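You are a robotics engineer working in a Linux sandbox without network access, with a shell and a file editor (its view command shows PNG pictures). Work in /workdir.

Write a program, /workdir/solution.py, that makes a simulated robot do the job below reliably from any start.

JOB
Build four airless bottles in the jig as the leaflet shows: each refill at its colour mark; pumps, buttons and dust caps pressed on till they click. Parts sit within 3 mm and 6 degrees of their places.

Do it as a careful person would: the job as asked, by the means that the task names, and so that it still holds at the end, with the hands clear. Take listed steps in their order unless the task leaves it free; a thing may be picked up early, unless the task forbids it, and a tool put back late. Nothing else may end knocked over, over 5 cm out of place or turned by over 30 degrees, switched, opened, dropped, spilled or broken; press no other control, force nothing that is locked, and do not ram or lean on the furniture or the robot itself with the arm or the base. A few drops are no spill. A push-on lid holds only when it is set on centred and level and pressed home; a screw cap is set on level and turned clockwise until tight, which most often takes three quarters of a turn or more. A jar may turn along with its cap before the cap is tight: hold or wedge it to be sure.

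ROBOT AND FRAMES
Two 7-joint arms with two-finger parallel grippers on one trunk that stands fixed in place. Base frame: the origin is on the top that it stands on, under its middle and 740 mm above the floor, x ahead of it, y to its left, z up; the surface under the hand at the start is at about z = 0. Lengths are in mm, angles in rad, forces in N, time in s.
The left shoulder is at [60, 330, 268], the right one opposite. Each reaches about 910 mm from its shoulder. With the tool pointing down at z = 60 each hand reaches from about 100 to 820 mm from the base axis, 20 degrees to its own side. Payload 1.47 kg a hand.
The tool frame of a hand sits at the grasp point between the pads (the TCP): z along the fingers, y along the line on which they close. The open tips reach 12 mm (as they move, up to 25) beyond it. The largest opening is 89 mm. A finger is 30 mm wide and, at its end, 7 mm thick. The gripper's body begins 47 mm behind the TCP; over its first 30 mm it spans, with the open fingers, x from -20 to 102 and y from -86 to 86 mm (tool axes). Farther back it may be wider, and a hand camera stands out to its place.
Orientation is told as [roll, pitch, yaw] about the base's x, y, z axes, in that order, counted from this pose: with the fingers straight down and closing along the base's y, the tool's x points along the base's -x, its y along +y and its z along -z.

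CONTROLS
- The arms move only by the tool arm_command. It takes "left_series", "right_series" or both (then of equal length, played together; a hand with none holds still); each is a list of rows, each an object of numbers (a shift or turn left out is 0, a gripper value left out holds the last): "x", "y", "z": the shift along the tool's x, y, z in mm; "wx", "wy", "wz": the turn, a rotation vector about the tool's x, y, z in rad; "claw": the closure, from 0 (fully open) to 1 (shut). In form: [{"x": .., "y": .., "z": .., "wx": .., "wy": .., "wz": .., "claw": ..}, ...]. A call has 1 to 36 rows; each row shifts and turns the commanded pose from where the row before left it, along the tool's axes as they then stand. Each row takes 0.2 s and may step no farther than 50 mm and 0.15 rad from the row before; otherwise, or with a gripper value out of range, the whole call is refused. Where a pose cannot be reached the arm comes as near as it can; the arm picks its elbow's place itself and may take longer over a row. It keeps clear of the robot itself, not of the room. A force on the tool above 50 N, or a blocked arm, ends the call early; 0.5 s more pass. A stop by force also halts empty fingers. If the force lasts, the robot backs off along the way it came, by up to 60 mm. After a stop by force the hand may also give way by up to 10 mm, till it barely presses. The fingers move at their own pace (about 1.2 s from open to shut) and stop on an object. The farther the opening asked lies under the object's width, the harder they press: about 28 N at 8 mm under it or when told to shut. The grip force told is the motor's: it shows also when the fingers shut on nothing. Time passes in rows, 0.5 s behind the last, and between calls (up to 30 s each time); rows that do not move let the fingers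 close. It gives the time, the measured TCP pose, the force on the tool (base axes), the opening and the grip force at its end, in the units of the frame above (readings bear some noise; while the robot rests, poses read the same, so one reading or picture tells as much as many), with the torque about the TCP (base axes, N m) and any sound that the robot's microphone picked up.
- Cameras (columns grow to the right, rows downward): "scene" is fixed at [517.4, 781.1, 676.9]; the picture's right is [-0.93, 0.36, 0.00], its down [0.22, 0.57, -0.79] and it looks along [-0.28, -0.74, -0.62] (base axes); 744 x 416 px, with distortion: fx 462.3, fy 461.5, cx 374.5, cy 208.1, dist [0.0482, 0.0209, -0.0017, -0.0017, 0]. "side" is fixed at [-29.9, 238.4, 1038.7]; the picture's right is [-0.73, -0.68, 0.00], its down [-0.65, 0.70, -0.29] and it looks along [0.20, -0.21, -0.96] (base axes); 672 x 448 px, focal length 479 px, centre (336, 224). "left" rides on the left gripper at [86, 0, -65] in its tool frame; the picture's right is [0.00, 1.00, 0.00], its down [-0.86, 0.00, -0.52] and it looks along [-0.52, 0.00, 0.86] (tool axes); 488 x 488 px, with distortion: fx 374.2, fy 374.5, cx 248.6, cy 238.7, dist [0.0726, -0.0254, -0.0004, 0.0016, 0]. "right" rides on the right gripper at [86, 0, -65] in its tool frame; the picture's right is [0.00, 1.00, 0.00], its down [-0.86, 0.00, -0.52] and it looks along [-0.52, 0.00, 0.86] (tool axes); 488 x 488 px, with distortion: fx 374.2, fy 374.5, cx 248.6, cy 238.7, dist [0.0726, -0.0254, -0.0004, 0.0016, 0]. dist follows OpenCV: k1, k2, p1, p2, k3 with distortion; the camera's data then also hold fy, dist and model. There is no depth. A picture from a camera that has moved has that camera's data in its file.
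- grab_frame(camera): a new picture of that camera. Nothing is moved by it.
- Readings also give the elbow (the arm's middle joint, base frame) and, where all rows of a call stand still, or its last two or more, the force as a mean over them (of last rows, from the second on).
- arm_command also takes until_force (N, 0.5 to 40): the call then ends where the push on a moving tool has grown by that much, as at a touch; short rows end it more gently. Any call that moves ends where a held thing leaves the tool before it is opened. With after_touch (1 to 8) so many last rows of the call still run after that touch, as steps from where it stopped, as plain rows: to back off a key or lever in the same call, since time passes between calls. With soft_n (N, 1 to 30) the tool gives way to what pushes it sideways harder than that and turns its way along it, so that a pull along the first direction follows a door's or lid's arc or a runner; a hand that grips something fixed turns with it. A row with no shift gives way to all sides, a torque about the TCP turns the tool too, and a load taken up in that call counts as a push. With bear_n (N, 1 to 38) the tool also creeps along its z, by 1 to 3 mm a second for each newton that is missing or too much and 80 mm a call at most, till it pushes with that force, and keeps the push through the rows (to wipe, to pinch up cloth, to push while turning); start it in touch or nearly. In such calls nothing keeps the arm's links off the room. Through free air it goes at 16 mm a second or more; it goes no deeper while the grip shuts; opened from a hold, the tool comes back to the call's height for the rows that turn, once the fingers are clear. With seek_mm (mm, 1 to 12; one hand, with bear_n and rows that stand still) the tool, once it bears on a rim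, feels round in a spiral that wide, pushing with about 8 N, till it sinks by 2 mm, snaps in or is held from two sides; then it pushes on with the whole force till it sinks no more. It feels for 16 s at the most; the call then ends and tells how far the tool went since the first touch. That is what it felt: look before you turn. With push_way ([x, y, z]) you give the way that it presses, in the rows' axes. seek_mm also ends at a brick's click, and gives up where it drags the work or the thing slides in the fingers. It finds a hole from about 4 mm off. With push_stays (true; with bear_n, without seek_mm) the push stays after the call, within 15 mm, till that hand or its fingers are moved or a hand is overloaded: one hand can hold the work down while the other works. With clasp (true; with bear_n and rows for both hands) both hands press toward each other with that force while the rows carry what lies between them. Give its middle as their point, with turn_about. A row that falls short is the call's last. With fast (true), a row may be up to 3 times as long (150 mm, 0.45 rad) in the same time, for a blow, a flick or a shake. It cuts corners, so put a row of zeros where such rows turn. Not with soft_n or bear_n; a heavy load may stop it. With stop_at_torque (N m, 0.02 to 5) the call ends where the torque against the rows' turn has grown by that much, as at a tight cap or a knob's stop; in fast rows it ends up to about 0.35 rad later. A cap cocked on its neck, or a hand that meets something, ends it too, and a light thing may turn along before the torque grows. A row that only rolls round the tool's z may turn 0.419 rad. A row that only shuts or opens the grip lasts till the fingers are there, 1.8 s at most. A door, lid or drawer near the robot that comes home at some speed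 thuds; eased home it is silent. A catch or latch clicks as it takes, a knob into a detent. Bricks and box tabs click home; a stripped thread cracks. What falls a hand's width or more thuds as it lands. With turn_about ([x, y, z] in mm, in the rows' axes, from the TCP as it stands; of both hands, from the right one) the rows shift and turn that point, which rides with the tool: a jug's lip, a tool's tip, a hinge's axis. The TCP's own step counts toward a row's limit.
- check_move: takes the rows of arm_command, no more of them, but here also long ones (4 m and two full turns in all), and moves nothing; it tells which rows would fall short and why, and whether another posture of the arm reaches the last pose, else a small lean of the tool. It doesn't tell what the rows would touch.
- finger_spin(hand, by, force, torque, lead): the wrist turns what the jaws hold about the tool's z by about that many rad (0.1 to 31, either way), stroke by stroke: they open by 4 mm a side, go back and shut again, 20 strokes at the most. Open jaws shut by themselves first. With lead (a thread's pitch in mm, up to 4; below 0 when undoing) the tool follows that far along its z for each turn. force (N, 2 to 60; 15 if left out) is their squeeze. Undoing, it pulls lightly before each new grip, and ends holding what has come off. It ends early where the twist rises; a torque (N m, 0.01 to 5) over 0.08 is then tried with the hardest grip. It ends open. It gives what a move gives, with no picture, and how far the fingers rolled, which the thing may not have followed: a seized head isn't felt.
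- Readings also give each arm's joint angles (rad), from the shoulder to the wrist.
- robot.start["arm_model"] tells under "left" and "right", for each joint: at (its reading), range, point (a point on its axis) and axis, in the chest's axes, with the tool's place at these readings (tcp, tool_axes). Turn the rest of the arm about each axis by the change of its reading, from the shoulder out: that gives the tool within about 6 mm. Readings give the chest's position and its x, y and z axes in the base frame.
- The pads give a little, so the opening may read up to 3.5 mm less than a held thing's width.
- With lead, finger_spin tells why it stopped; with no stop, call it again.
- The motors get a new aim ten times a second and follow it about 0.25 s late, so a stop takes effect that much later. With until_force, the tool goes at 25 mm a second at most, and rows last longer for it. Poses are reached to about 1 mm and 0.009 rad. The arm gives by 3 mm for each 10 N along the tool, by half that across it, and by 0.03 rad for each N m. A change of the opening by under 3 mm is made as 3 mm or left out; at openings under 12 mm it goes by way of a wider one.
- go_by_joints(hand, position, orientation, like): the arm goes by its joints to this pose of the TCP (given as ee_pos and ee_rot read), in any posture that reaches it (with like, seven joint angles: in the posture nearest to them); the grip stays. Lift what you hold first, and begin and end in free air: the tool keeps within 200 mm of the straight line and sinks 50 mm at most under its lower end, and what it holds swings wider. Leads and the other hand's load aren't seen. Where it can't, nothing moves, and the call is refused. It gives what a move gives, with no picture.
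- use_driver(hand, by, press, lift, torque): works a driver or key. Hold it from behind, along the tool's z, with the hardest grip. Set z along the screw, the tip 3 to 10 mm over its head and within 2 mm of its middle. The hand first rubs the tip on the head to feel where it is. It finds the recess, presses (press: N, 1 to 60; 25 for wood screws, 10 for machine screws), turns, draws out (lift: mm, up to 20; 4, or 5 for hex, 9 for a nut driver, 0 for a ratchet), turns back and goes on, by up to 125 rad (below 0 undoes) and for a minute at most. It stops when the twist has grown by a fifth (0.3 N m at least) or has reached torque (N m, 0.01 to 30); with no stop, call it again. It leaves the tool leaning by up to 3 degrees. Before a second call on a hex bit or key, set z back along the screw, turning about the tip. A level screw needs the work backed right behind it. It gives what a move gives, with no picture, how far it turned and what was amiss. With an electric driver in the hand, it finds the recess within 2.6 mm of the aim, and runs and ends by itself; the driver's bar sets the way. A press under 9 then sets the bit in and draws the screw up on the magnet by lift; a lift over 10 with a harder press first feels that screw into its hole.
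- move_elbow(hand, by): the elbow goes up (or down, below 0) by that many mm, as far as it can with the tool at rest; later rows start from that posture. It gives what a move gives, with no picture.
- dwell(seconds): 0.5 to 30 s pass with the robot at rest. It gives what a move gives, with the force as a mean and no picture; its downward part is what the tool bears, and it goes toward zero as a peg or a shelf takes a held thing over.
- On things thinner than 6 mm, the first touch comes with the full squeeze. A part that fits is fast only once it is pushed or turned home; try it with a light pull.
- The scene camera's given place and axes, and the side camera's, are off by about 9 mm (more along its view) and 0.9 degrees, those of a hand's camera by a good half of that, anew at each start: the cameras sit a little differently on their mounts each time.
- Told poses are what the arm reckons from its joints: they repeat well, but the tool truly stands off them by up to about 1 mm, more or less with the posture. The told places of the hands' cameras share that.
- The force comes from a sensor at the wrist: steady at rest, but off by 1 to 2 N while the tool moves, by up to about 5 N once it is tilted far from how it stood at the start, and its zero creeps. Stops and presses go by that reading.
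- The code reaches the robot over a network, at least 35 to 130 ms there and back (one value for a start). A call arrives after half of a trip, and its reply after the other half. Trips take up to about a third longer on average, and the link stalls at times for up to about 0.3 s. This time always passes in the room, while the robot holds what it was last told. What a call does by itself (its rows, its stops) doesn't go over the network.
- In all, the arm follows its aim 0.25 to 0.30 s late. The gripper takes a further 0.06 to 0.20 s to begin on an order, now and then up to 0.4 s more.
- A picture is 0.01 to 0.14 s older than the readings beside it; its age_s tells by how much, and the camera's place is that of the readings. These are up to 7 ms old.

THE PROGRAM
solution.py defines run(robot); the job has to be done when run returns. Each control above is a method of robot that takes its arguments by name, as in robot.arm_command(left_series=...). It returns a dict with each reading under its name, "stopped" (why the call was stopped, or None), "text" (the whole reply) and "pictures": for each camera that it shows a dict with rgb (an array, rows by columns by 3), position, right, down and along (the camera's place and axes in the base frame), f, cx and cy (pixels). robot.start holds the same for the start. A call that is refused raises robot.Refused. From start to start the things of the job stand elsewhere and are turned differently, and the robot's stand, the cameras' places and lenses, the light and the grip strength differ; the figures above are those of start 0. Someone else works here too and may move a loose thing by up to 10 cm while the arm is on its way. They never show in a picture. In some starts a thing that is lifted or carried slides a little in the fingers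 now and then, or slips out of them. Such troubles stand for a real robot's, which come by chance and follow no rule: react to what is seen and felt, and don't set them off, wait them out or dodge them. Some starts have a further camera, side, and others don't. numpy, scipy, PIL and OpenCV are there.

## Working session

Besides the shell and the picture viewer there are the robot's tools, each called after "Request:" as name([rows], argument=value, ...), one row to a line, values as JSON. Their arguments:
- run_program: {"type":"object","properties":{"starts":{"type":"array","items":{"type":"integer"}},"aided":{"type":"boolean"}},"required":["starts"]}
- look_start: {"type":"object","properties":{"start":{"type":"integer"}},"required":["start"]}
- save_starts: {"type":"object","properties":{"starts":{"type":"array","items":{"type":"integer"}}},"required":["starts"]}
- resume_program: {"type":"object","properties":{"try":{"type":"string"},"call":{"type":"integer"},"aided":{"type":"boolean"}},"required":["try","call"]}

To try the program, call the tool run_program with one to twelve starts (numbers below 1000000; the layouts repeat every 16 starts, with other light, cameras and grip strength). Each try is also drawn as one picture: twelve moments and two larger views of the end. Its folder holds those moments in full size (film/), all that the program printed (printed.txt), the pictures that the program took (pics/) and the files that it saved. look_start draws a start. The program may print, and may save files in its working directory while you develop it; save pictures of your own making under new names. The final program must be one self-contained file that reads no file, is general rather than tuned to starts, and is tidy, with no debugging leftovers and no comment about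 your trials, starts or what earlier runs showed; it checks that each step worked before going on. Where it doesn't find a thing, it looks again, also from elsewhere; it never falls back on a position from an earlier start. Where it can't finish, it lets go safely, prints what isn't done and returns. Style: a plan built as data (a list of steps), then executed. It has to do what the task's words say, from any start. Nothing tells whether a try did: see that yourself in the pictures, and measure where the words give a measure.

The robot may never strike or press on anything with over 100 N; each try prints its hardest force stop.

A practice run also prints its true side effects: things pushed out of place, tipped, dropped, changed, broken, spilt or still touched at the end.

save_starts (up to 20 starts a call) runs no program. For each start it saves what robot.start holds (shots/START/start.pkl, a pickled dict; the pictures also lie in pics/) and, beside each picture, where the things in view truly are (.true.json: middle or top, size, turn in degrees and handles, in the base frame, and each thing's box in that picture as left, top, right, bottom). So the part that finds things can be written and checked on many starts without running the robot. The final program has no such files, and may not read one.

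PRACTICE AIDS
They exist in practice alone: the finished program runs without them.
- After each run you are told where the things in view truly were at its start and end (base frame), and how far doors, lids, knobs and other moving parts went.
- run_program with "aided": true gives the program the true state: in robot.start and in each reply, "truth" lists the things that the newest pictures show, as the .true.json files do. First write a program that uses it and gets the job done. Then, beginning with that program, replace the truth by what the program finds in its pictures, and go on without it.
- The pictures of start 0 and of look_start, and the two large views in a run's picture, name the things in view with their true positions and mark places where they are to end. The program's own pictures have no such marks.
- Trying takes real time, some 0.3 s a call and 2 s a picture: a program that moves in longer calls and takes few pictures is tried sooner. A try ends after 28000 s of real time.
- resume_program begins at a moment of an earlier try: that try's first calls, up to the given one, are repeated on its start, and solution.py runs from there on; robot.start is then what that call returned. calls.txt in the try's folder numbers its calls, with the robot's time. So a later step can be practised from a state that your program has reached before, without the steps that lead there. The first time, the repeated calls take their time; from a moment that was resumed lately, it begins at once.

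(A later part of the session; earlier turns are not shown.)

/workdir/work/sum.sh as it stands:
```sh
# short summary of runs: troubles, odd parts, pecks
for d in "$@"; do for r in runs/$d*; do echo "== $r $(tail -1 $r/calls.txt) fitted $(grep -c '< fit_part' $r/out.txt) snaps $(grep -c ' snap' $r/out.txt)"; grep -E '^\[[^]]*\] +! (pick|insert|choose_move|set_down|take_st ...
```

Request:
run_program(starts=[4,7,9,5])

```text
start 4: the program ran to its end; ended at 952 s after 673 calls; force stops 0; side effects: none; picture: runs/023_start4/film.png
truly, at the start (base frame, mm): outer shell middle [207.0, 111.0, 47.0], turned 131.0 degrees; serum refill middle [406.0, 364.0, 50.0], turned -146.0 degrees; outer shell middle [431.0, 97.0, 47.0], turned -60.0 degrees; serum refill middle [229.0, 441.0, 50.0], turned -34.0 degrees; outer shell middle [385.0, 272.0, 47.0], turned 118.0 degrees; serum refill middle [497.0, 395.0, 50.0], turned 38.0 degrees; outer shell middle [271.0, 306.0, 47.0], turned 168.0 degrees; serum refill middle [343.0, 393.0, 50.0], turned 44.0 degrees; airless pump middle [207.0, -228.0, 28.0], turned 22.0 degrees; push button middle [208.0, -61.0, 19.0], turned -55.0 degrees; dust cap middle [217.0, -299.0, 27.0], turned 116.0 degrees; airless pump middle [453.0, 175.0, 28.0], turned -157.0 degrees; push button middle [363.0, -282.0, 19.0], turned -179.0 degrees; dust cap middle [364.0, -228.0, 27.0], turned 28.0 degrees; airless pump middle [380.0, 164.0, 28.0], turned 7.0 degrees; push button middle [284.0, -115.0, 19.0], turned -33.0 degrees
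truly, at the end (base frame, mm): outer shell middle [290.0, 26.0, 53.0], turned 133.0 degrees; serum refill middle [290.0, 213.0, 60.0], turned -144.0 degrees; outer shell middle [291.0, 89.0, 53.0], turned -61.0 degrees; serum refill middle [291.0, 150.0, 60.0], turned -112.0 degrees; outer shell middle [291.0, 150.0, 53.0], turned 88.0 degrees; serum refill middle [291.0, 90.0, 60.0], turned -38.0 degrees; outer shell middle [290.0, 213.0, 53.0], turned 170.0 degrees; serum refill middle [290.0, 26.0, 60.0], turned 59.0 degrees; airless pump middle [290.0, 213.0, 108.0], turned 112.0 degrees; push button middle [290.0, 26.0, 128.0], turned -70.0 degrees; dust cap middle [290.0, 213.0, 125.0], turned -124.0 degrees; airless pump middle [291.0, 89.0, 108.0], turned 158.0 degrees; push button middle [291.0, 150.0, 128.0], turned -150.0 degrees; dust cap middle [290.0, 26.0, 125.0], turned 73.0 degrees; airless pump middle [290.0, 26.0, 108.0], turned -8.0 degrees; push button middle [291.0, 89.0, 128.0], turned -34.0 degrees

start 7: the program ran to its end; ended at 1029 s after 729 calls; force stops 0; side effects: none; picture: runs/023_start7/film.png
truly, at the start (base frame, mm): outer shell middle [166.0, 124.0, 37.0], turned 12.0 degrees; serum refill middle [395.0, 326.0, 50.0], turned 83.0 degrees; outer shell middle [302.0, 180.0, 47.0], turned -80.0 degrees; serum refill middle [204.0, 282.0, 50.0], turned 123.0 degrees; outer shell middle [458.0, -3.0, 47.0], turned -66.0 degrees; serum refill middle [447.0, 316.0, 50.0], turned 12.0 degrees; outer shell middle [413.0, 237.0, 47.0], turned -81.0 degrees; serum refill middle [340.0, 287.0, 50.0], turned -49.0 degrees; airless pump middle [175.0, 23.0, 24.0], turned 71.0 degrees; push button middle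 [220.0, -311.0, 19.0], turned 69.0 degrees; dust cap middle [211.0, -370.0, 27.0], turned -86.0 degrees; airless pump middle [469.0, 85.0, 28.0], turned 104.0 degrees; push button middle [358.0, -395.0, 19.0], turned -104.0 degrees; dust cap middle [488.0, -365.0, 27.0], turned 70.0 degrees; airless pump middle [433.0, -73.0, 28.0], turned 36.0 degrees; push button middle [428.0, -261.0, 19.0], turned -157.0 degrees
truly, at the end (base frame, mm): outer shell middle [291.0, 113.0, 53.0], turned 24.0 degrees; serum refill middle [291.0, 113.0, 60.0], turned -7.0 degrees; outer shell middle [291.0, -11.0, 53.0], turned -139.0 degrees; serum refill middle [290.0, 51.0, 60.0], turned 122.0 degrees; outer shell middle [290.0, -74.0, 53.0], turned -64.0 degrees; serum refill middle [291.0, -11.0, 60.0], turned -23.0 degrees; outer shell middle [290.0, 51.0, 53.0], turned -139.0 degrees; serum refill middle [290.0, -74.0, 60.0], turned -116.0 degrees; airless pump middle [291.0, 113.0, 108.0], turned -171.0 degrees; push button middle [291.0, -11.0, 128.0], turned -96.0 degrees; dust cap middle [290.0, 51.0, 125.0], turned 124.0 degrees; airless pump middle [291.0, -11.0, 108.0], turned 149.0 degrees; push button middle [290.0, 51.0, 128.0], turned 1.0 degrees; dust cap middle [291.0, 113.0, 125.0], turned 130.0 degrees; airless pump middle [290.0, -74.0, 108.0], turned 6.0 degrees; push button middle [290.0, -74.0, 128.0], turned -125.0 degrees

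start 9: the program ran to its end; ended at 2127 s after 1578 calls; force stops 0; side effects: none; picture: runs/023_start9/film.png
truly, at the start (base frame, mm): outer shell middle [132.0, 232.0, 16.0], turned -169.0 degrees; serum refill middle [421.0, 439.0, 50.0], turned 89.0 degrees; outer shell middle [387.0, 301.0, 47.0], turned -144.0 degrees; serum refill middle [256.0, 443.0, 50.0], turned 107.0 degrees; outer shell middle [373.0, 150.0, 47.0], turned 28.0 degrees; serum refill middle [452.0, 365.0, 50.0], turned -112.0 degrees; outer shell middle [382.0, 89.0, 47.0], turned 130.0 degrees; serum refill middle [327.0, 431.0, 50.0], turned -93.0 degrees; airless pump middle [166.0, 107.0, 18.0], turned 120.0 degrees; push button middle [261.0, -262.0, 19.0], turned -77.0 degrees; dust cap middle [169.0, 50.0, 21.0], turned -107.0 degrees; airless pump middle [476.0, 159.0, 28.0], turned 18.0 degrees; push button middle [279.0, -178.0, 19.0], turned -127.0 degrees; dust cap middle [357.0, -231.0, 27.0], turned 8.0 degrees; airless pump middle [335.0, -94.0, 28.0], turned -67.0 degrees; push button middle [408.0, -228.0, 19.0], turned 26.0 degrees
truly, at the end (base frame, mm): outer shell middle [291.0, 212.0, 53.0], turned 140.0 degrees; serum refill middle [424.0, 381.0, 50.0], turned 0.0 degrees; outer shell middle [291.0, 151.0, 53.0], turned 147.0 degrees; serum refill middle [290.0, 152.0, 60.0], turned 31.0 degrees; outer shell middle [290.0, 88.0, 53.0], turned -47.0 degrees; serum refill middle [291.0, 89.0, 60.0], turned 129.0 degrees; outer shell middle [291.0, 26.0, 53.0], turned 129.0 degrees; serum refill middle [291.0, 26.0, 60.0], turned -158.0 degrees; airless pump middle [166.0, 107.0, 18.0], turned 120.0 degrees; push button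 middle [261.0, -262.0, 19.0], turned -77.0 degrees; dust cap middle [169.0, 50.0, 21.0], turned -107.0 degrees; airless pump middle [476.0, 159.0, 28.0], turned 18.0 degrees; push button middle [279.0, -178.0, 19.0], turned -127.0 degrees; dust cap middle [357.0, -231.0, 27.0], turned 8.0 degrees; airless pump middle [335.0, -94.0, 28.0], turned -67.0 degrees; push button middle [408.0, -228.0, 19.0], turned 26.0 degrees
fit the refill of bottle 4: the refill doesn't go in
fit the refill of bottle 4: the refill doesn't go in
fit the refill of bottle 4: the refill doesn't go in
fit the refill of bottle 4: the refill doesn't go in
fit the refill of bottle 4: the refill doesn't go in
fit the refill of bottle 4: the refill doesn't go in
Not done: fit the refill of bottle 4; fit the pump of bottle 1; fit the pump of bottle 2; fit the pump of bottle 3; fit the pump of bottle 4; fit the button of bottle 1; fit the button of bottle 2; fit the button of bottle 3; fit the button of bottle 4; fit the dust cap of bottle 1; fit the dust cap of bottle 2; fit the dust cap of bottle 3; fit the dust cap of bottle 4

start 5: the program ran to its end; ended at 1106 s after 687 calls; force stops 0; side effects: none; picture: runs/023_start5/film.png
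truly, at the start (base frame, mm): outer shell middle [204.0, 471.0, 47.0], turned -65.0 degrees; serum refill middle [404.0, 360.0, 50.0], turned -79.0 degrees; outer shell middle [402.0, 107.0, 47.0], turned -91.0 degrees; serum refill middle [235.0, 363.0, 50.0], turned 87.0 degrees; outer shell middle [460.0, 118.0, 47.0], turned -112.0 degrees; serum refill middle [556.0, 358.0, 13.0], turned -92.0 degrees; outer shell middle [445.0, 26.0, 47.0], turned 171.0 degrees; serum refill middle [316.0, 406.0, 50.0], turned -169.0 degrees; airless pump middle [170.0, -203.0, 18.0], turned -72.0 degrees; push button middle [190.0, -52.0, 19.0], turned 60.0 degrees; dust cap middle [164.0, -127.0, 17.0], turned -90.0 degrees; airless pump middle [282.0, -63.0, 28.0], turned 33.0 degrees; push button middle [369.0, -200.0, 19.0], turned -178.0 degrees; dust cap middle [375.0, -153.0, 27.0], turned -165.0 degrees; airless pump middle [355.0, 200.0, 28.0], turned 95.0 degrees; push button middle [442.0, -154.0, 19.0], turned 37.0 degrees
truly, at the end (base frame, mm): outer shell middle [290.0, 213.0, 53.0], turned -122.0 degrees; serum refill middle [404.0, 360.0, 50.0], turned -79.0 degrees; outer shell middle [290.0, 27.0, 53.0], turned -77.0 degrees; serum refill middle [235.0, 363.0, 50.0], turned 87.0 degrees; outer shell middle [290.0, 151.0, 53.0], turned -128.0 degrees; serum refill middle [632.0, 365.0, 13.0], turned -77.0 degrees; outer shell middle [289.0, 89.0, 53.0], turned -144.0 degrees; serum refill middle [289.0, 26.0, 60.0], turned 160.0 degrees; airless pump middle [170.0, -203.0, 18.0], turned -72.0 degrees; push button middle [190.0, -52.0, 19.0], turned 60.0 degrees; dust cap middle [164.0, -127.0, 17.0], turned -90.0 degrees; airless pump middle [282.0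, -63.0, 28.0], turned 33.0 degrees; push button middle [369.0, -200.0, 19.0], turned -178.0 degrees; dust cap middle [375.0, -153.0, 27.0], turned -165.0 degrees; airless pump middle [355.0, 200.0, 28.0], turned 95.0 degrees; push button middle [442.0, -154.0, 19.0], turned 37.0 degrees
fit the refill of bottle 2: no refill can be reached
fit the refill of bottle 2: no refill can be reached
fit the refill of bottle 2: the refill is not where it was seen
fit the refill of bottle 2: the refill is not in the fingers
fit the refill of bottle 2: no refill can be reached
fit the refill of bottle 2: no refill can be reached
Not done: fit the refill of bottle 2; fit the refill of bottle 3; fit the refill of bottle 4; fit the pump of bottle 1; fit the pump of bottle 2; fit the pump of bottle 3; fit the pump of bottle 4; fit the button of bottle 1; fit the button of bottle 2; fit the button of bottle 3; fit the button of bottle 4; fit the dust cap of bottle 1; fit the dust cap of bottle 2; fit the dust cap of bottle 3; fit the dust cap of bottle 4
```

```bash
cd /workdir && bash work/sum.sh 023 | head -80
```

```text
== runs/023_start4 673 951.8 s go_by_joints fitted 20 snaps 12
[ 454 643.9] > set_down left button[ 425.7 -115.3 21.5][1. 0. 0.](0.00) [ 0.93 0.46 -0.07 1.69 0.04 0.99 0.85] 32.00
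[ 486 698.5] > set_down right button[ 345.7 -115.3 24.6][-0.23 -0.39 0.89](0.00) [ 1.23 0.6 -0.52 1.7 -0.04 1.81 2.75] 41.00
== runs/023_start5 687 1105.5 s go_by_joints fitted 5 snaps 0
[ 213 318.1] ! choose_move Trouble no refill can be reached
[ 296 456.9] ! choose_move Trouble no refill can be reached
[ 418 649.2] ! pick Trouble the refill is not where it was seen
[ 509 804.2] ! pick Trouble the refill is not in the fingers
[ 615 969.5] ! choose_move Trouble no refill can be reached
[ 684 1090.6] ! choose_move Trouble no refill can be reached
== runs/023_start7 725 1028.8 s go_by_joints fitted 20 snaps 12
[ 467 695.6] REFUSED go_by_joints it found no way there; nothing moved 
[ 467 695.6] REFUSED go_by_joints it found no way there; nothing moved 
[ 535 778.3] > set_down right button[ 410.5 -183.2 24.6][-0.23 0.39 0.89](0.00) [ 0.03 0.13 -0.03 2.25 0.7 1.32 -2.48] 41.00
[ 641 923.8] < feel_way_in [0.9 0. 0. ] 0.0s
[ 664 953.4] REFUSED go_by_joints it found no way there; nothing moved 
[ 664 953.4] REFUSED go_by_joints it found no way there; nothing moved 
== runs/023_start9 1578 2127.4 s go_by_joints fitted 7 snaps 0
[ 171 259.0] > set_down left shell[232.7 -83.5 47. ](0.00) [ 0.3 0.21 0.45 2.13 0.84 1.31 -2.31] 51.10
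[ 208 320.2] > set_down left shell[424.7 -35.5 26.5][0.5 0.87 0. ](0.00) [ 1.37 0.53 -0.4 1.71 -0.38 1.26 2.21] 51.10
[ 447 644.9] ! insert Trouble the refill doesn't go in
[ 448 652.2] > put_aside left
[ 448 652.2] > set_down left refill[360.7 348.5 51.6](0.00) [ 0.01 -0.56 -0.07 2.66 -0.04 1.04 -0.55] 38.10
[ 655 917.5] ! insert Trouble the refill doesn't go in
[ 656 924.9] > put_aside left
[ 656 924.9] > set_down left refill[360.7 348.5 51.6](0.00) [-0.02 -0.55 -0.04 2.65 -0.02 1.04 2.05] 38.10
[ 901 1238.1] ! insert Trouble the refill doesn't go in
[ 902 1245.5] > put_aside left
[ 902 1245.5] > set_down left refill[424.7 380.5 51.6](0.00) [-0.08 -0.3 -0.06 2.45 -0.02 0.99 1.45] 38.10
[1108 1512.4] ! insert Trouble the refill doesn't go in
[1109 1519.7] > put_aside left
[1109 1519.7] > set_down left refill[360.7 348.5 51.6](0.00) [-0.07 -0.55 0. 2.65 0. 1.04 0.72] 38.10
[1349 1817.4] ! insert Trouble the refill doesn't go in
[1350 1824.7] > put_aside left
[1350 1824.7] > set_down left refill[360.7 348.5 51.6](0.00) [-0.06 -0.56 0.01 2.66 -0. 1.04 2.04] 38.10
[1555 2079.7] ! insert Trouble the refill doesn't go in
[1556 2087.1] > put_aside left
[1556 2087.1] > set_down left refill[424.7 380.5 51.6](0.00) [-0.19 -0.3 0.05 2.46 0.02 0.98 2.2 ] 38.10
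```

```bash
cd /workdir && cat src/e_view.py src/g_find.py
```

```text
# -------------------------------------------------------------------------------------- pictures

# The least tint of each colour, as the logarithms of green over red and of green over blue.
COLOURS = {"blue": (0.22, -0.23), "yellow": (-0.11, 0.7), "green": (0.27, 0.21), "pink": (-0.34, -0.11)}


def is_coloured(tones, colour):
    least = np.array(COLOURS[colour])
    along = tones[..., 1:] @ unit(least)
    return (along > np.linalg.norm(least)) & (along > 0.9 * np.linalg.norm(tones[..., 1:], axis=-1))


def opponents(image):
    """Brightness, green against red and green against blue, a little smoothed."""
    return np.dstack([cv2.GaussianBlur(image.mean(-1), (0, 0), 0.7), cv2.GaussianBlur(image[..., [1, 1]] - image[..., [0, 2]], (0, 0), 1.1)])


class View:
    """A picture with its camera. For a hand's camera, the pose follows that arm's calibration."""

    def __init__(self, picture, arm=None):
        self.arm, self.rgb = arm, np.ascontiguousarray(picture["rgb"], np.uint8)
        axes = np.column_stack([picture["right"], picture["down"], picture["along"]])
        self.told = pose(Rotation.from_matrix(axes).as_matrix(), picture["position"])
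        self.focal = np.array([picture["f"], picture.get("fy", picture["f"])])
        self.middle = np.array([picture["cx"], picture["cy"]])
        self.dist = np.array(picture.get("dist", np.zeros(5)), float)
        self.size = np.array(self.rgb.shape[1::-1])
        self.shades = opponents(self.rgb.astype(np.float32)) * np.float32([1, 3, 3])
        self.level = cv2.GaussianBlur(self.shades[..., 0], (0, 0), 5) + 8
        self.tones = opponents(np.log(self.rgb.astype(np.float32) + 8))
        self.clear, self.frame = np.ones(self.rgb.shape[:2], np.uint8), self.told
        if arm is not None:
            self.joints, self.opening, self.robot_balls = arm.reading("joint angles"), arm.opening, arm.balls_in_sight()
            self.follow_calibration()

    def tool_with(self, slack):
        return self.told @ inverse(CAMERA_MOUNT) @ tool_error(self.arm.hand, self.joints, slack)

    def follow_calibration(self):
        self.tool = self.tool_with(self.arm.slack)
        self.frame = self.tool @ self.arm.mount
        self.hide_robot(1.5)

    @property
    def eye(self):
        return self.frame[:3, 3]

    def project(self, points, frame=None):
        local = place(inverse(self.frame if frame is None else frame), points)
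        x, y = np.moveaxis(local[..., :2] / np.maximum(local[..., 2:], 1), -1, 0)
        k1, k2, p1, p2, k3 = self.dist
        r2 = np.minimum(x * x + y * y, 1.5)
        gain = 1 + r2 * (k1 + r2 * (k2 + r2 * k3))
        bent = np.stack([x * gain + 2 * p1 * x * y + p2 * (r2 + 2 * x * x), y * gain + p1 * (r2 + 2 * y * y) + 2 * p2 * x * y], -1)
        return np.clip(bent * self.focal + self.middle, -5000, 5000)

    def rays(self, pixels):
        matrix = np.array([[self.focal[0], 0, self.middle[0]], [0, self.focal[1], self.middle[1]], [0, 0, 1]])
        flat = cv2.undistortPoints(np.array(pixels, float).reshape(-1, 1, 2), matrix, self.dist).reshape(-1, 2)
        return np.column_stack([flat, np.ones(len(flat))]) @ self.frame[:3, :3].T

    def on_level(self, pixels, height):
        rays = self.rays(pixels)
        return self.eye + rays * ((height - self.eye[2]) / np.minimum(rays[:, 2], -1e-3))[:, None]

    def sample(self, image, pixels):
        """The image's values at these pixels; 0 outside it."""
        flat = np.asarray(pixels, np.float32).reshape(-1, 2)
        padded = np.zeros((math.ceil(max(len(flat), 1) / 1000), 1000, 2), np.float32)
        padded.reshape(-1, 2)[:len(flat)] = flat
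        values = cv2.remap(image, padded, None, cv2.INTER_LINEAR)
        return values.reshape(-1, *image.shape[2:])[:len(flat)].reshape(np.shape(pixels)[:-1] + image.shape[2:])

    def shows(self, pixels):
        return (self.sample(self.clear, pixels) > 0) & (pixels > 3).all(-1) & (pixels < self.size - 4).all(-1)

    def paint(self, image, points, value):
        """Fill the outline of a convex body."""
        points = np.asarray(points, float)
        points = points[place(inverse(self.frame), points)[:, 2] > 5]
        if len(points) > 2:
            cv2.fillConvexPoly(image, cv2.convexHull(np.round(8 * self.project(points)).astype(np.int32)), value, shift=3)

    def paint_box(self, image, frame, low, high, margin=0.0):
        self.paint(image, place(frame, list(itertools.product(*zip(np.subtract(low, margin), np.add(high, margin))))), 0)

    def hide_robot(self, margin):
        self.clear[:] = 1
        tip, half = tip_reach(self.opening), self.opening / 2
        for side, (width, thick, low, high) in itertools.product((-1, 1), ((15.5, 7, 39, 0), (15.5, 14, 39, 11), (9, 22, 60, 33))):
            inner, outer = sorted((side * half, side * (half + thick)))
            self.paint_box(self.clear, self.tool, (-width, inner, tip - low), (width, outer, tip - high), margin)
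        for *centre, radius in self.robot_balls:
            if unit(centre - self.eye) @ self.frame[:3, 2] > 0.3:
                self.paint(self.clear, circle(np.array(centre), unit(centre - self.eye), 1.08 * radius + 2, 16)[0], 0)

    @cached_property
    def edge_field(self):
        """Edge strength with the doubled angle of its normal, spread a little, as two layers."""
        dx, dy = (cv2.Sobel(self.shades, cv2.CV_32F, *order) / (8 * self.level[..., None]) for order in ((1, 0), (0, 1)))
        power = (dx * dx + dy * dy).sum(-1)
        tensor = np.dstack([(dx * dx - dy * dy).sum(-1), 2 * (dx * dy).sum(-1)])
        strongest = cv2.dilate(power, np.ones((5, 5)))
        return cv2.GaussianBlur(tensor / (strongest + 0.03 ** 2)[..., None], (0, 0), 0.9)

    def edges(self, pixels, normals, reach):
        """For each pixel, how far along its normal the likeliest edge lies, and how strong that is (0 to 1)."""
        steps = np.arange(-math.ceil(reach) - 1.5, math.ceil(reach) + 1.6, 0.5)
        sideways = normals[:, ::-1] * [1, -1]
        lines = pixels[:, None] + steps[:, None] * normals[:, None]
        profile = np.mean([self.sample(self.shades, lines + s * sideways[:, None]) for s in (-1.5, 0, 1.5)], 0)
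        slope = np.linalg.norm(profile[:, 2:] - profile[:, :-2], axis=-1) / np.maximum(self.sample(self.level, pixels), 8)[:, None]
        before, peak, after = slope[:, :-2], slope[:, 1:-1], slope[:, 2:]
        offsets = steps[2:-2] + 0.25 * (after - before) / np.maximum(2 * peak - before - after, 1e-6)
        is_edge = (peak >= before) & (peak > after) & self.shows(lines)[:, 2:-2]
        strength = is_edge * peak ** 2 / (peak ** 2 + 0.035 ** 2)
        best = np.argmax(strength * peak ** 0.25 * np.exp(-0.5 * (steps[2:-2] / (0.6 * reach)) ** 2), 1)
        rows = np.arange(len(pixels))
        return np.where(is_edge, offsets, 0)[rows, best], strength[rows, best]


def normals_of(view, points, tangents, frame=None):
    pixels = view.project(points, frame)
    way = unit(view.project(points + 0.1 * tangents, frame) - pixels)
    return pixels, way[..., ::-1] * [1, -1]


def fit_edges(views, outline, guess, spread, reaches, camera=None, start=None):
    """Fit a model's edges to the pictures and return its parameters.

    outline(view, parameters) gives points on the edges, their tangents and their weights, always as many;
    spread tells how far each parameter may lie from the guess; reaches are the search widths, round by
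    round, in mm; camera(view, parameters), if given, is the camera's pose; start, if given, is a better first guess.
    """
    guess, spread = np.array(guess, float), np.array(spread, float)
    values, free = np.array(guess if start is None else start), np.flatnonzero(spread)
    for reach in reaches:
        matrix, vector = np.diag(spread[free] ** -2.0), (guess - values)[free] / spread[free] ** 2
        for view in views:
            frame = camera(view, values) if camera else view.frame
            points, tangents, weights = outline(view, values)
            pixels, normals = normals_of(view, points, tangents, frame)
            use = (weights > 0) & view.shows(pixels)
            if use.sum() < 6:
                continue
            width = max(1.5, reach * view.focal[0] / np.linalg.norm(points[use].mean(0) - frame[:3, 3]))
            offsets, strength = view.edges(pixels[use], normals[use], width)
            slopes = np.zeros((use.sum(), len(free)))
            for column, i in enumerate(free):
                nudged = values + 1e-3 * np.eye(len(values))[i]
                shifted = view.project(outline(view, nudged)[0][use], camera(view, nudged) if camera else frame)
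                slopes[:, column] = ((shifted - pixels[use]) * normals[use]).sum(1) / 1e-3
            trust = weights[use] * strength / (1 + (offsets / (0.45 * width)) ** 2) ** 2
            matrix, vector = matrix + slopes.T @ (trust[:, None] * slopes), vector + slopes.T @ (trust * offsets)
        values[free] += np.linalg.solve(matrix, vector)
    return values


def edge_match(views, outline, values):
    """The share of a model's edges that the pictures bear out."""
    found = total = 0.0
    for view in views:
        points, tangents, weights = outline(view, values)
        pixels, normals = normals_of(view, points, tangents)
        use = (weights > 0) & view.shows(pixels)
        if use.any():
            width = max(1.5, 0.8 * view.focal[0] / np.linalg.norm(points[use].mean(0) - view.eye))
            offsets, strength = view.edges(pixels[use], normals[use], width)
            found += (weights[use] * strength * np.exp(-(offsets / width) ** 2)).sum()
            total += weights[use].sum()
    return found / (total + 3)


def segment(a, b, spacing):
    count = max(2, round(np.linalg.norm(np.subtract(b, a)) / spacing))
    return np.linspace(a, b, count + 2)[1:-1], np.tile(unit(np.subtract(b, a)), (count, 1))


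def rectangle(low, high, height, spacing):
    corners = [(low[0], low[1], height), (high[0], low[1], height), (high[0], high[1], height), (low[0], high[1], height)]
    return [segment(a, b, spacing) for a, b in zip(corners, corners[1:] + corners[:1])]


def circle(centre, axis, radius, count):
    u, v = across(axis)
    angles = np.linspace(0, 2 * np.pi, count, endpoint=False)[:, None]
    return centre + radius * (np.cos(angles) * u + np.sin(angles) * v), np.cos(angles) * v - np.sin(angles) * u


def joined(pieces):
    return [np.concatenate(column) for column in zip(*pieces)]


# --------------------------------------------------------------------------------- finding the parts

CELL = 2.0
PALE_ON_MAT, PALE_ON_TABLE = np.array([1.5, -4, -2]), np.array([0, 5.5, -5.5])     # how a white or clear part changes the tones


def outline_plan(shape, spacing):
    """Rows of radius, height, angle and weight for points on the shape's rims; the angle is infinite on its two flanks."""
    rows, rims = [], [(*ring, 1) for ring in shape.rings]
    for i, (radius, low, high) in enumerate(shape.bands):
        count, weight = max(1, round((high - low) / spacing)), 0.3 if i in shape.faint else 1
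        rows += [(radius, low + (k + 0.5) * (high - low) / count, side, weight) for k in range(count) for side in (-np.inf, np.inf)]
        rims += [(radius, low, weight), (radius, high, 1)]
    for radius, height, weight in rims:
        rows += [(radius, height, a, weight) for a in np.linspace(0, 2 * np.pi, round(6 * radius / spacing), endpoint=False)]
    return np.array(rows).T


def part_edges(shape, foot, axis, eye, plan):
    """Points, tangents and weights of the edges that such a part shows; foot and axis may be arrays."""
    foot, axis = foot[..., None, :], axis[..., None, :]
    radius, height, angles, plainness = plan[:, :, None]
    toward = eye - foot - dot(eye - foot, axis) * axis
    distance, flank = np.sqrt(dot(toward, toward)), np.isinf(angles)
    angles = np.where(flank, np.sign(angles) * np.arccos(np.minimum(radius / distance, 1)), angles)
    outward = np.cos(angles) * toward / distance + np.sin(angles) * np.cross(axis, toward / distance)
    points, tangents = foot + height * axis + radius * outward, np.where(flank, axis, np.cross(axis, outward))
    seen_length = np.linalg.norm(np.cross(tangents, unit(eye - points)), axis=-1)
    weights = np.where(hidden(shape, foot, axis, points, eye), 0.1 * shape.clear, 1.0) * seen_length
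    return points, tangents, weights * (plainness * ~(flank & (distance < radius)))[..., 0]


def resting_height(shape, middles, axes, world):
    """How high the middles of such parts lie when they rest on the mat or the table."""
    u = unit(np.cross(axes, [0.6, 0.8, 0.01]))
    angles = np.linspace(0, 2 * np.pi, 16, endpoint=False)[:, None, None, None]
    ring = np.cos(angles) * u + np.sin(angles) * np.cross(axes, u)
    radius, _, high = shape.bands[0]
    hull = np.concatenate([share * radius * ring + (height - shape.height / 2) * axes for share, height in (
        (1, 0), (1, high), (1, high / 2), (0.5, 0), (0.5, shape.height))])
    return (world.floor(middles + hull) - hull[..., 2]).max(0)


def grounds(world, eye, points):
    """Whether the mat, and whether the table, lies behind these points as seen from the eye."""
    top, foot = (eye + (points - eye) * (eye[2] - height) / np.maximum(eye[2] - points[..., 2:], 1) for height in (MAT_TOP, 0))
    return np.array([world.inside_mat(top) > 3, (np.maximum(world.inside_mat(top), world.inside_mat(foot)) < -4) & (world.wall_gap(foot) > 12)])


class Sighting:
    """What stands out from the bare mat and table in a view, drawn on the table's plane."""

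    def __init__(self, view, world, cells):
        self.view, self.corner = view, cells[0, 0]
        unhidden = view.clear.copy()
        for box in world.boxes():
            view.paint_box(unhidden, *box, margin=3)
        pixels = view.project(cells)
        tones = view.sample(view.tones, pixels)
        known = (view.sample(unhidden, pixels) > 0) & view.shows(pixels) & (unit(view.eye - cells)[..., 2] > 0.5)
        self.marked, self.known = np.zeros((2, *known.shape), np.float32)
        window, coloured = np.ones((round(64 / CELL) | 1,) * 2), np.any([is_coloured(tones, colour) for colour in COLOURS], 0)
        for region, paleness in zip(known & grounds(world, view.eye, cells), (tones @ PALE_ON_MAT, tones @ PALE_ON_TABLE)):
            bare = region & ~ndimage.binary_dilation(coloured, iterations=3)
            plain = cv2.erode(np.where(bare, cv2.GaussianBlur(paleness, (0, 0), 0.7), 1e3), window)
            plain = cv2.dilate(np.where(cv2.blur(1.0 * bare, window.shape) > 0.33, plain, -1e3), window)
            region &= (plain > -1e3) | coloured
            self.marked[region], self.known[region] = np.clip((paleness - plain - 0.4) / 0.3, 0, 1)[region], 1
        self.marked[coloured] = 1

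    def cell_of(self, points):
        eye = self.view.eye
        return ((eye + (points - eye) * eye[2] / np.maximum(eye[2] - points[..., 2:], 1) - self.corner) / CELL)[..., 1::-1]

    def at(self, points):
        """Whether something shows at these points, and whether that can be told."""
        return np.moveaxis(self.view.sample(np.dstack([self.marked * self.known, self.known]), self.cell_of(points)), -1, 0)

    def strike_out(self, part):
        rims = np.concatenate([circle(part.at(h), part.axis, r + 3, 16)[0] for r, low, high in part.shape.bands for h in (low - 2, high + 2)])
        cv2.fillConvexPoly(self.known, cv2.convexHull(np.round(self.cell_of(rims)).astype(np.int32)), 0)


def floor_cells(world, low=(-np.inf, -np.inf), high=(np.inf, np.inf)):
    low, high = np.maximum(np.maximum(world.mat_low - 190, (-20, -np.inf)), low), np.minimum(world.mat_high + 190, high)
    x, y = np.meshgrid(*(np.arange(a, b, CELL) for a, b in zip(low, high)), indexing="ij")
    return np.stack([x, y, 0 * x], -1)


def lumps(sightings, cells, world):
    """Patches of cells over which the views agree that something is there."""
    filled = 0
    for height in (10, 21):
        points = cells + (world.floor(cells) + height)[..., None] * UP
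        marked, known = sum((sighting.at(points) for sighting in sightings), np.zeros((2, *cells.shape[:2])))
        filled = np.maximum(filled, marked / (known + 0.45))
    labels, count = ndimage.label(ndimage.binary_opening(ndimage.binary_closing(filled > 0.56, np.ones((3, 3))), np.ones((4, 4))))
    return [cells[labels == i] for i in range(1, count + 1) if (labels == i).sum() * CELL ** 2 > 110]


def part_at(shape, middle, axis):
    return Part(shape, middle - axis * shape.height / 2, axis)


def likely_axes(shape, spot, world, standing):
    """Directions in which such a part could rest near this spot; for a plain cylinder, one of each two opposite ones."""
    one_way = len(shape.bands) == 1
    if standing:
        return np.array([UP] if one_way or shape is REFILL else [UP, -UP])
    count = 48 if shape.height > 50 else 20
    level = [turn(yaw * UP) @ EX for yaw in np.linspace(0, 2 * np.pi, count, endpoint=False)]
    axes = level[:count // 2] if one_way else level
    if abs(world.inside_mat(spot)) < shape.height / 2 + 22:
        beyond = np.r_[world.mat_low - spot[:2], spot[:2] - world.mat_high]
        for outward in np.array([-EX, -EY, EX, EY])[abs(beyond) < shape.height / 2 + 22]:
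            axes = axes + [math.cos(tilt) * UP + math.sin(tilt) * outward for tilt in (0.36, 0.5, 0.66, 0.85, -0.5, -0.9)]
            sloped = [unit(way - UP * (way @ outward) * MAT_TOP / (0.7 * shape.height)) for way in level if abs(way @ outward) > 0.4]
            axes = axes + ([way for way in sloped if way[2] > 0] if one_way else sloped)
    return np.array(axes)


def search(shape, spots, axes, views, world):
    """The poses, among all these spots and axes, whose edges agree best with the views."""
    middles = np.repeat(spots[None] * [1, 1, 0], len(axes), 0)
    middles[..., 2] = resting_height(shape, middles, axes[:, None], world)
    anchor, plan = middles.mean((0, 1)), outline_plan(shape, 7)
    agreement, total = 0, 0
    for view in views:
        points, tangents, weights = part_edges(shape, anchor - axes * shape.height / 2, axes, view.eye, plan)
        pixels, normals = normals_of(view, points, tangents)
        weights = weights * view.shows(pixels)
        shifts = view.project(middles) - view.project(anchor)
        field = view.sample(view.edge_field, pixels[:, None] + shifts[:, :, None])
        doubled = np.stack([normals[..., 0] ** 2 - normals[..., 1] ** 2, 2 * normals[..., 0] * normals[..., 1]], -1)
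        agreement, total = agreement + np.einsum("asmk,amk->as", field, doubled * weights[..., None]), total + weights.sum(1)[:, None]
    scores, found = agreement / (total + 5), []
    for _ in range(2):
        a, s = np.unravel_index(scores.argmax(), scores.shape)
        found.append((scores[a, s], part_at(shape, middles[a, s], axes[a])))
        scores[(axes @ axes[a] > 0.93)[:, None] & (np.linalg.norm(middles - middles[a, s], axis=-1) < 6)] = -1
    return found


def visible_edges(part, view, plan, screens):
    points, tangents, weights = part_edges(part.shape, part.foot, part.axis, view.eye, plan)
    for screen in screens:
        weights = weights * np.where(screen.hides(points, view.eye), 0.3 * screen.shape.clear, 1)
    return points, tangents, weights


def screens_of(part, views, others):
    """Those of the other parts that may stand between this one and a camera."""
    lines = np.concatenate([np.linspace(part.centre, part.centre + 200 * unit(view.eye - part.centre), 14) for view in views])
    return [other for other in others if other is not part and other.gap(lines).min() < part.shape.height / 2 + 10]


def refit(part, views, spread, reaches, others=(), axes=np.eye(3)):
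    """The part as it fits the views best; spread bounds its shifts along and (in 0.01 rad) its turns about the axes."""
    plan, screens = outline_plan(part.shape, 3.5), screens_of(part, views, others)

    def changed(values):
        return part_at(part.shape, part.centre + axes @ values[:3], turn(axes @ values[3:] / 100) @ part.axis)

    def outline(view, values):
        return visible_edges(changed(values), view, plan, screens)

    values = fit_edges(views, outline, np.zeros(6), spread, reaches)
    out = changed(values)
    out.colour, out.score = part.colour, edge_match(views, outline, values)
    return out


def refit_at_rest(part, views, world, others=()):
    """The part as it fits the views best within a few mm of where it is taken to rest."""
    steps = np.arange(-4.5, 4.6, 0.75)
    _, near = search(part.shape, part.centre + [(x, y, 0) for x in steps for y in steps], part.axis[None], views, world)[0]
    near.colour = part.colour
    spread = (5, 5, 0, 0, 0, 0) if abs(part.axis[2]) > 0.995 else (5, 5, 0.1, 0, 0, 15) if abs(part.axis[2]) < 0.04 else (5, 5, 0.7, 6, 6, 10)
    return max((refit(start, views, spread, (2.5, 1.5, 1), others) for start in (near, part)), key=lambda fit: fit.score)


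def flank_tones(part, view, low, high):
    """The tones on the side of the part that faces the camera, between two heights."""
    toward = view.eye - part.foot
    toward = unit(toward - (toward @ part.axis) * part.axis)
    radius = next(r for r, _, top in part.shape.bands if top > low)
    points = np.array([part.at(h) + radius * turn(a * part.axis) @ toward for h in np.linspace(low, high, 6) for a in (-0.5, 0, 0.5)])
    pixels = view.project(points)
    return view.sample(view.tones, pixels)[view.shows(pixels) & ~part.hides(points, view.eye)]


def appraise(part, sightings):
    """Lower a part's score as far as its surface is not what the views show, and note a refill's colour."""
    shape = part.shape
    low, high = {PUMP: (20, 25), REFILL: (8, 62)}.get(shape, (4, shape.height - 4))
    tones = np.concatenate([flank_tones(part, sighting.view, low, high) for sighting in sightings])
    shares = {colour: is_coloured(tones, colour).sum() / (len(tones) + 1) for colour in COLOURS}
    colour = max(shares, key=shares.get)
    inner = np.concatenate([circle(part.at(h), part.axis, 7, 5)[0] for h in np.linspace(low, high, 6)])
    marked, known = np.sum([sighting.at(inner) for sighting in sightings], (0, 2))
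    part.score *= np.interp((marked + 3) / (known + 4), (0.25, 0.8), (0.3, 1))
    part.score *= np.interp(shares[colour], (0.2, 0.6), (0.3, 1)) if shape is REFILL else np.interp(shares[colour], (0.3, 0.8), (1, 0.3))
    part.colour = colour if shape is REFILL else None
    return part


def thinness_of_ends(part, view, world, others):
    """For each end of a clear part, how far the view suggests that it is open: through an open end one looks through one wall less."""
    inner = np.concatenate([circle(part.at(h), part.axis, r, r + 2)[0] for h in np.linspace(0, part.shape.height, 9) for r in (3, 7, 10)])
    way, pixels = inner - view.eye, view.project(inner)
    off = np.array([np.linalg.norm(view.eye - end + way * ((end - view.eye) @ part.axis / (way @ part.axis + 1e-9))[:, None], axis=1)
                    for end in (part.foot, part.at(part.shape.height))])
    through, past = off < part.shape.radius - 4.5, off > part.shape.radius + 1.5
    sight_lines = np.linspace(inner, view.on_level(pixels, 5), 4)
    shown = view.shows(pixels) & np.all([box_gap(sight_lines, *box) > 3 for box in world.boxes()], (0, 1))
    shown &= ~np.any([other.hides(sight_lines[-1], view.eye) for other in others if other is not part], 0)
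    out = np.zeros(2)
    for ground, pale in zip(shown & grounds(world, view.eye, inner), (PALE_ON_MAT, PALE_ON_TABLE)):
        paleness = view.sample(view.tones, pixels) @ pale
        lower, upper, flank = (np.median(paleness[ground & group]) if (ground & group).sum() > 5 else np.nan
                               for group in (through[0] & past[1], through[1] & past[0], past.all(0)))
        halfway = flank - 0.17 if np.isnan(lower + upper) else (lower + upper) / 2
        out += np.nan_to_num(np.clip(halfway - np.array([lower, upper]), -0.3, 0.3))
    return out


def socket_in_ends(part, view):
    """For each end of a button, how far the view suggests that it has the dark socket."""
    out = np.zeros(2)
    for i, (end, outward) in enumerate(((part.foot, -part.axis), (part.at(part.shape.height), part.axis))):
        middle, ring = (view.project(circle(end, outward, radius, 12)[0]) for radius in (1.5, 7.5))
        if unit(view.eye - end) @ outward > 0.35 and view.shows(ring).all():
            darkness = np.median(view.sample(view.tones, ring)[:, 0]) - view.sample(view.tones, middle)[:, 0].mean()
            out[i] = np.clip(3 * (darkness - 0.08), -0.3, 0.3)
    return out


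def right_way_round(part, views, world, others):
    """A plain cylinder with its lower end told from its upper one. In doubt it stands upright, or has toppled away from the mat."""
    if len(part.shape.bands) > 1:
        return part
    lower, upper = sum((thinness_of_ends(part, view, world, others) if part.shape.clear else socket_in_ends(part, view) for view in views), np.zeros(2))
    outward = (world.inside_mat(part.centre - part.axis) - world.inside_mat(part.centre + part.axis)) / 2 * (world.inside_mat(part.centre) < 0)
    part.evidence = (lower, upper)
    if (upper - lower if part.shape is SHELL else lower - upper) + 0.3 * part.axis[2] + 0.25 * outward < 0:
        part.foot, part.axis = part.at(part.shape.height), -part.axis
    return part


def views_of_spot(views, spot, count):
    seeing = [view for view in views if view.shows(view.project(spot + np.array([0 * UP, 15 * UP, 30 * UP]))).sum() > 1]
    return sorted(seeing, key=lambda view: np.linalg.norm(view.eye - spot))[:count]


def explain(lump, sightings, world, shapes, others):
    """The parts that may account for a lump, the likeliest first."""
    middle = lump.mean(0)
    views = views_of_spot([sighting.view for sighting in sightings], middle + world.floor(middle) * UP, 5)
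    sightings, found = [sighting for sighting in sightings if sighting.view in views], []
    steps = np.array([(x, y, 0) for x in (-4, 0, 4) for y in (-4, 0, 4)])
    for standing, spacing in ((True, 2), (False, 3)):
        if not views or (found and found[0].score > SURE):
            break
        spots = spacing * np.unique(np.round((lump[:, None] + steps * standing).reshape(-1, 3) / spacing), axis=0)
        spots = spots[np.argsort(np.linalg.norm(spots - middle, axis=1))[:1500 if standing else 130]]
        guesses = [guess for shape in shapes for guess in search(shape, spots, likely_axes(shape, middle, world, standing), views, world)]
        guesses.sort(key=lambda guess: -guess[0])
        found += [appraise(refit_at_rest(part, views, world, others), sightings)
                  for score, part in guesses[:5] if score > 0.6 * guesses[0][0] > 0]
        found.sort(key=lambda part: -part.score)
    return found


SURE, LIKELY = 0.64, 0.42


def find_parts(views, world, known, low=(-np.inf, -np.inf), high=(np.inf, np.inf), shapes=SHAPES):
    """The parts that the views show in a region besides the known ones, and the lumps that nothing accounts for."""
    cells = floor_cells(world, np.subtract(low, 110), np.add(high, 110))
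    sightings, unspoilt = ([Sighting(view, world, cells) for view in views] for _ in range(2))
    found, fresh, rest = [], list(known), []
    for bar in (SURE, LIKELY, LIKELY, None):
        for part, sighting in itertools.product(fresh, sightings):
            sighting.strike_out(part)
        rest, fresh = lumps(sightings, floor_cells(world, low, high), world), []
        if bar is None:
            break
        best = [options[0] for lump in rest if (options := explain(lump, unspoilt, world, shapes, known + found))]
        for part in sorted(best, key=lambda part: -part.score):
            if part.score > bar and all(other.gap(part.balls()[:, :3]).min() > 0.6 * part.shape.radius for other in known + found + fresh):
                fresh.append(part)
        found += fresh
    return [right_way_round(part, views_of_spot(views, part.centre, 5), world, known + found) for part in found], rest
```

```bash
cd /workdir && mkdir -p snap && cp solution.py snap/sol_023.py; grep -v '      \.' runs/023_start9/out.txt | sed -n 1,140p | grep -E 'shell|take_stock' | cut -c1-210 | head -60; cat work/env.py
```

```text
[  80   92.0] > take_stock  []
[  80   92.0]  < find_parts [[refill[326.6 430.7  49.6]blue(0.91) refill[420.5 438.6  49.6]pink(0.90) refill[451.5 364.5  49.6]yellow(0.90) button[ 278.4 -178.6   18.3](0.89[ 0.  -1.2]) button[ 504.2 -291.6   1
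[  95  143.8]   > find_parts []  [refill[326.6 430.7  49.6]blue(0.91) refill[420.5 438.6  49.6]pink(0.90) refill[451.5 364.5  49.6]yellow(0.90) button[ 278.4 -178.6   18.3](0.89[ 0.  -1.2]) button[ 504.2 -291.6
[ 108  168.8]   > find_parts []  [refill[326.6 430.7  49.6]blue(0.91) refill[420.5 438.6  49.6]pink(0.90) refill[451.5 364.5  49.6]yellow(0.90) button[ 278.4 -178.6   18.3](0.89[ 0.  -1.2]) button[ 504.2 -291.6
[ 108  168.8]   < find_parts [[shell[132.  231.9  16.5][0.98 0.22 0.  ](0.55[-0.   0.3])] []]  1.9s
[ 108  168.8]  < review None [shell[132.  231.9  16.5][0.98 0.22 0.  ](0.55[-0.   0.3])] 1.9s
[ 108  168.8] < take_stock None 
        shell[386.5 300.6  47. ](0.83[-0.4  0.4])
        shell[372.5 149.7  47. ](0.75[-0.7  0.7])
        shell[381.4  88.5  47. ](0.74[-0.4  0.4])
        shell[132.  231.9  16.5][0.98 0.22 0.  ](0.55[-0.   0.3])
[ 108  168.8] > fit_part  shell 0
[ 108  168.8]  > choose_move  shell[289.3  26.5  53. ](0.00)
[ 108  168.8]  < choose_move [Move(left shell[381.4  88.5  47. ](0.74[-0.4  0.4]) -> shell[289.3  26.5  53. ](0.00) pitch 0 open 51.1 toolz [ 0.  0. -1.]) True]  0.4s
[ 108  168.8]  > pick Move(left shell[381.4  88.5  47. ](0.74[-0.4  0.4]) -> shell[289.3  26.5  53. ](0.00) pitch 0 open 51.1 toolz [ 0.  0. -1.])
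[ 111  175.5]   > confirm left shell[381.4  88.5  47. ](0.74[-0.4  0.4]) []
[ 111  175.5]   < confirm None shell[381.2  88.7  47. ](0.74[-0.4  0.4]) 0.0s
[ 113  176.6]   > confirm left shell[381.2  88.7  47. ](0.74[-0.4  0.4]) []
[ 113  176.6]   < confirm None shell[381.3  88.7  47. ](0.74[-0.4  0.4]) 0.0s
[ 117  185.5]  > insert Move(left shell[381.3  88.7  47. ](0.74[-0.4  0.4]) -> shell[289.3  26.5  53. ](0.00) pitch 0 open 51.1 toolz [ 0.  0. -1.]) shell[289.3  26.5  53. ](0.00)
[ 118  186.6]   > aim left shell[289.3  26.5  53. ](0.00)
[ 119  188.0]    > measure_hold left shell[289.3  26.5  53. ](0.00)
[ 120  188.0]    < measure_hold [-0.25  0.07 -0.06] shell[ 0.8  0.3 39.4][-0.01  0.   -1.  ](0.75) 0.2s
[ 120  188.0]   < aim shell[289.   26.6  52.9](0.00)  0.2s
[ 126  196.1]  > check_seat  shell[289.3  26.5  53. ](0.00) [] False
[ 126  196.1]   > seen_on_seat shell[289.3  26.5  53. ](0.00) [] 
[ 126  196.1]   < seen_on_seat shell[288.7  27.   53. ](0.58)  0.0s
[ 126  196.1] > fit_part  shell 1
[ 126  196.1]  > choose_move  shell[289.3  88.5  53. ](0.00)
[ 126  196.1]  < choose_move [Move(left shell[372.5 149.7  47. ](0.75[-0.7  0.7]) -> shell[289.3  88.5  53. ](0.00) pitch 0 open 51.1 toolz [ 0.  0. -1.]) True]  0.5s
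[ 126  196.1]  > pick Move(left shell[372.5 149.7  47. ](0.75[-0.7  0.7]) -> shell[289.3  88.5  53. ](0.00) pitch 0 open 51.1 toolz [ 0.  0. -1.])
[ 129  200.2]   > confirm left shell[372.5 149.7  47. ](0.75[-0.7  0.7]) []
[ 129  200.2]   < confirm None shell[372.3 149.8  47. ](0.75[-0.7  0.7]) 0.0s
[ 131  201.3]   > confirm left shell[372.3 149.8  47. ](0.75[-0.7  0.7]) []
[ 131  201.3]   < confirm None shell[372.4 149.7  47. ](0.75[-0.7  0.7]) 0.0s
[ 135  209.7]  > insert Move(left shell[372.4 149.7  47. ](0.75[-0.7  0.7]) -> shell[289.3  88.5  53. ](0.00) pitch 0 open 51.1 toolz [ 0.  0. -1.]) shell[289.3  88.5  53. ](0.00)
[ 136  211.7]   > aim left shell[289.3  88.5  53. ](0.00)
[ 137  213.0]    > measure_hold left shell[289.3  88.5  53. ](0.00)
[ 138  213.0]    < measure_hold [-0.12  0.08 -0.03] shell[ 0.5  0.4 39.4][-0. -0. -1.](0.71) 0.1s
[ 138  213.0]   < aim shell[289.2  88.6  53. ](0.00)  0.1s
[ 144  220.9]  > check_seat  shell[289.3  88.5  53. ](0.00) [] False
[ 144  220.9]   > seen_on_seat shell[289.3  88.5  53. ](0.00) [] 
[ 144  220.9]   < seen_on_seat shell[288.9  88.6  52.5](0.52)  0.0s
[ 144  220.9] > fit_part  shell 2
[ 144  220.9]  > choose_move  shell[289.4 150.5  53. ](0.00)
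[ 144  220.9]  < choose_move [Move(left shell[386.5 300.6  47. ](0.83[-0.4  0.4]) -> shell[289.4 150.5  53. ](0.00) pitch 0 open 51.1 toolz [ 0.  0. -1.]) True]  0.7s
[ 144  220.9]  > pick Move(left shell[386.5 300.6  47. ](0.83[-0.4  0.4]) -> shell[289.4 150.5  53. ](0.00) pitch 0 open 51.1 toolz [ 0.  0. -1.])
[ 147  224.2]   > confirm left shell[386.5 300.6  47. ](0.83[-0.4  0.4]) []
[ 147  224.2]   < confirm None shell[386.4 300.6  47. ](0.83[-0.4  0.4]) 0.0s
[ 149  225.2]   > confirm left shell[386.4 300.6  47. ](0.83[-0.4  0.4]) []
[ 149  225.2]   < confirm None shell[386.4 300.6  47. ](0.83[-0.4  0.4]) 0.0s
[ 153  234.2]  > insert Move(left shell[386.4 300.6  47. ](0.83[-0.4  0.4]) -> shell[289.4 150.5  53. ](0.00) pitch 0 open 51.1 toolz [ 0.  0. -1.]) shell[289.4 150.5  53. ](0.00)
[ 154  235.8]   > aim left shell[289.4 150.5  53. ](0.00)
[ 155  237.2]    > measure_hold left shell[289.4 150.5  53. ](0.00)
[ 156  237.2]    < measure_hold [-0.1   0.34 -0.1 ] shell[ 0.4  0.1 39. ][-0.01  0.   -1.  ](0.69) 0.1s
[ 156  237.2]   < aim shell[289.3 150.9  52.9](0.00)  0.1s
[ 162  245.0]  > check_seat  shell[289.4 150.5  53. ](0.00) [] False
[ 162  245.0]   > seen_on_seat shell[289.4 150.5  53. ](0.00) [] 
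[ 162  245.0]   < seen_on_seat shell[289.1 151.3  52.6](0.51)  0.0s
[ 162  245.0] > fit_part  shell 3
import sys,glob,pickle,time,json
for f in sorted(glob.glob('/workdir/src/[a-x]_*.py')): exec(compile(open(f).read(),f,'exec'))
np.set_printoptions(suppress=True,precision=2,linewidth=170)
class FakeRobot:
    def __init__(s,r): s.start=r
def views_of(L,W=None):
    rig=Rig(FakeRobot(L[0][2]),W); V=[]
    for tag,h,r,p in L:
        rig.state=dict(r); v=View(p,rig.arms[h]); v.tag=tag; v.read=r; V.append(v)
    return rig.arms,V
def load(s):
    lo,L=pickle.load(open(sorted(glob.glob(f'/workdir/runs/00[5-7]_start{s}/log.pkl'))[-1],'rb'))
    return (lo,)+views_of(L)
def truth(s):
    T={}
    for f in glob.glob(f'/workdir/shots/{s%16}/pics/*.true.json'):
        for t in json.load(open(f))['things']: T[(t['name'],tuple(t['centre']))]=t
    return list(T.values())
def montage(ims,cols,path='/workdir/work/m.png'):
    H=max(i.shape[0] for i in ims); W=max(i.shape[1] for i in ims); rows=(len(ims)+cols-1)//cols
    M=np.zeros((rows*H,cols*W,3),np.uint8)
    for k,i in enumerate(ims): M[k//cols*H:k//cols*H+i.shape[0],k%cols*W:k%cols*W+i.shape[1]]=i
    cv2.imwrite(path,M[:,:,::-1])
STARTS=[s for s in range(16) if glob.glob(f'/workdir/runs/00[5-7]_start{s}/log.pkl')]
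def setup(s):
    import os
    lo,arms,V=load(s); c=f'/workdir/work/cache{s}.pkl'
    if os.path.exists(c):
        d,m,order=pickle.load(open(c,'rb')); W=World(*d)
        for h in m: arms[h].mount,arms[h].slack=m[h]
        for v in V: v.follow_calibration()
    else:
        J,order=find_jig(V); W=World(lo,lo+MAT_SIZE,calibrate(V,J,order)); measure_mat(V,W); print(s,'leaflet',measure_leaflet(V,W),W.leaflet[:3,3]-W.jig[:3,3],rotvec(W.leaflet[:3,:3]),W.mat_low-W.jig[:2,3],W.mat_high-W.jig[:2,3])
        pickle.dump(((W.mat_low,W.mat_high,W.jig,W.leaflet),{h:(a.mount,a.slack) for h,a in arms.items()},order),open(c,'wb'))
    return W,arms,V
def crop(v,parts,c,half=45,size=240,draw=True,gamma=0.7):
    px=v.project(np.array(c,float)); h=half*v.focal[0]/np.linalg.norm(v.eye-c); k=size/(2*h)
    M=np.array([[k,0,size/2-k*px[0]],[0,k,size/2-k*px[1]]]); im=cv2.warpAffine((255*(v.rgb/255.)**gamma).astype(np.uint8),M,(size,size),flags=cv2.INTER_CUBIC)
    for p,col in zip(parts if draw else [],[(255,0,0),(0,255,255),(255,255,0),(255,0,255)]*9):
        pts,t,w=visible_edges(p,v,outline_plan(p.shape,3),[])
        for q in v.project(pts[w>.15])@M[:,:2].T+M[:,2]: cv2.circle(im,(int(round(q[0])),int(round(q[1]))),0,col,1)
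    return im
def unpk(p): return None if p is None else Part(SHAPES[p[0]],*p[1:])
def run_views(d,pick=lambda l:True):
    """views of a logged run, with the run's calibration"""
    d=d if d.startswith('/') else sorted(glob.glob(f'/workdir/runs/{d}*'))[-1]
    L,w,m=pickle.load(open(d+'/log.pkl','rb')); W=World(*w); rig=Rig(FakeRobot(L[0]['state']),W); V=[]
    for h in m: rig.arms[h].mount,rig.arms[h].slack=m[h]
    files=[f for f in sorted(glob.glob(d+'/pics/*.png'),key=lambda f:int(f.split('/')[-1].split('_')[0])) if not f.split('/')[-1].startswith('000')]
    for l,f in zip(L,files):
        if not pick(l): continue
        rig.state=dict(l['state']); v=View(dict(l['cam'],rgb=cv2.imread(f)[:,:,::-1]),rig.arms[l['hand']]); v.log=l; v.n=l['n']; v.file=f; V.append(v)
    return W,rig,V
def restore(W,rig,v):
    l=v.log; rig.state=dict(l['state']); W.loose=[unpk(p) for p in l['loose']]; W.fitted=[unpk(p) for p in l['fitted']]; v.arm.held=unpk(l['held'])
```

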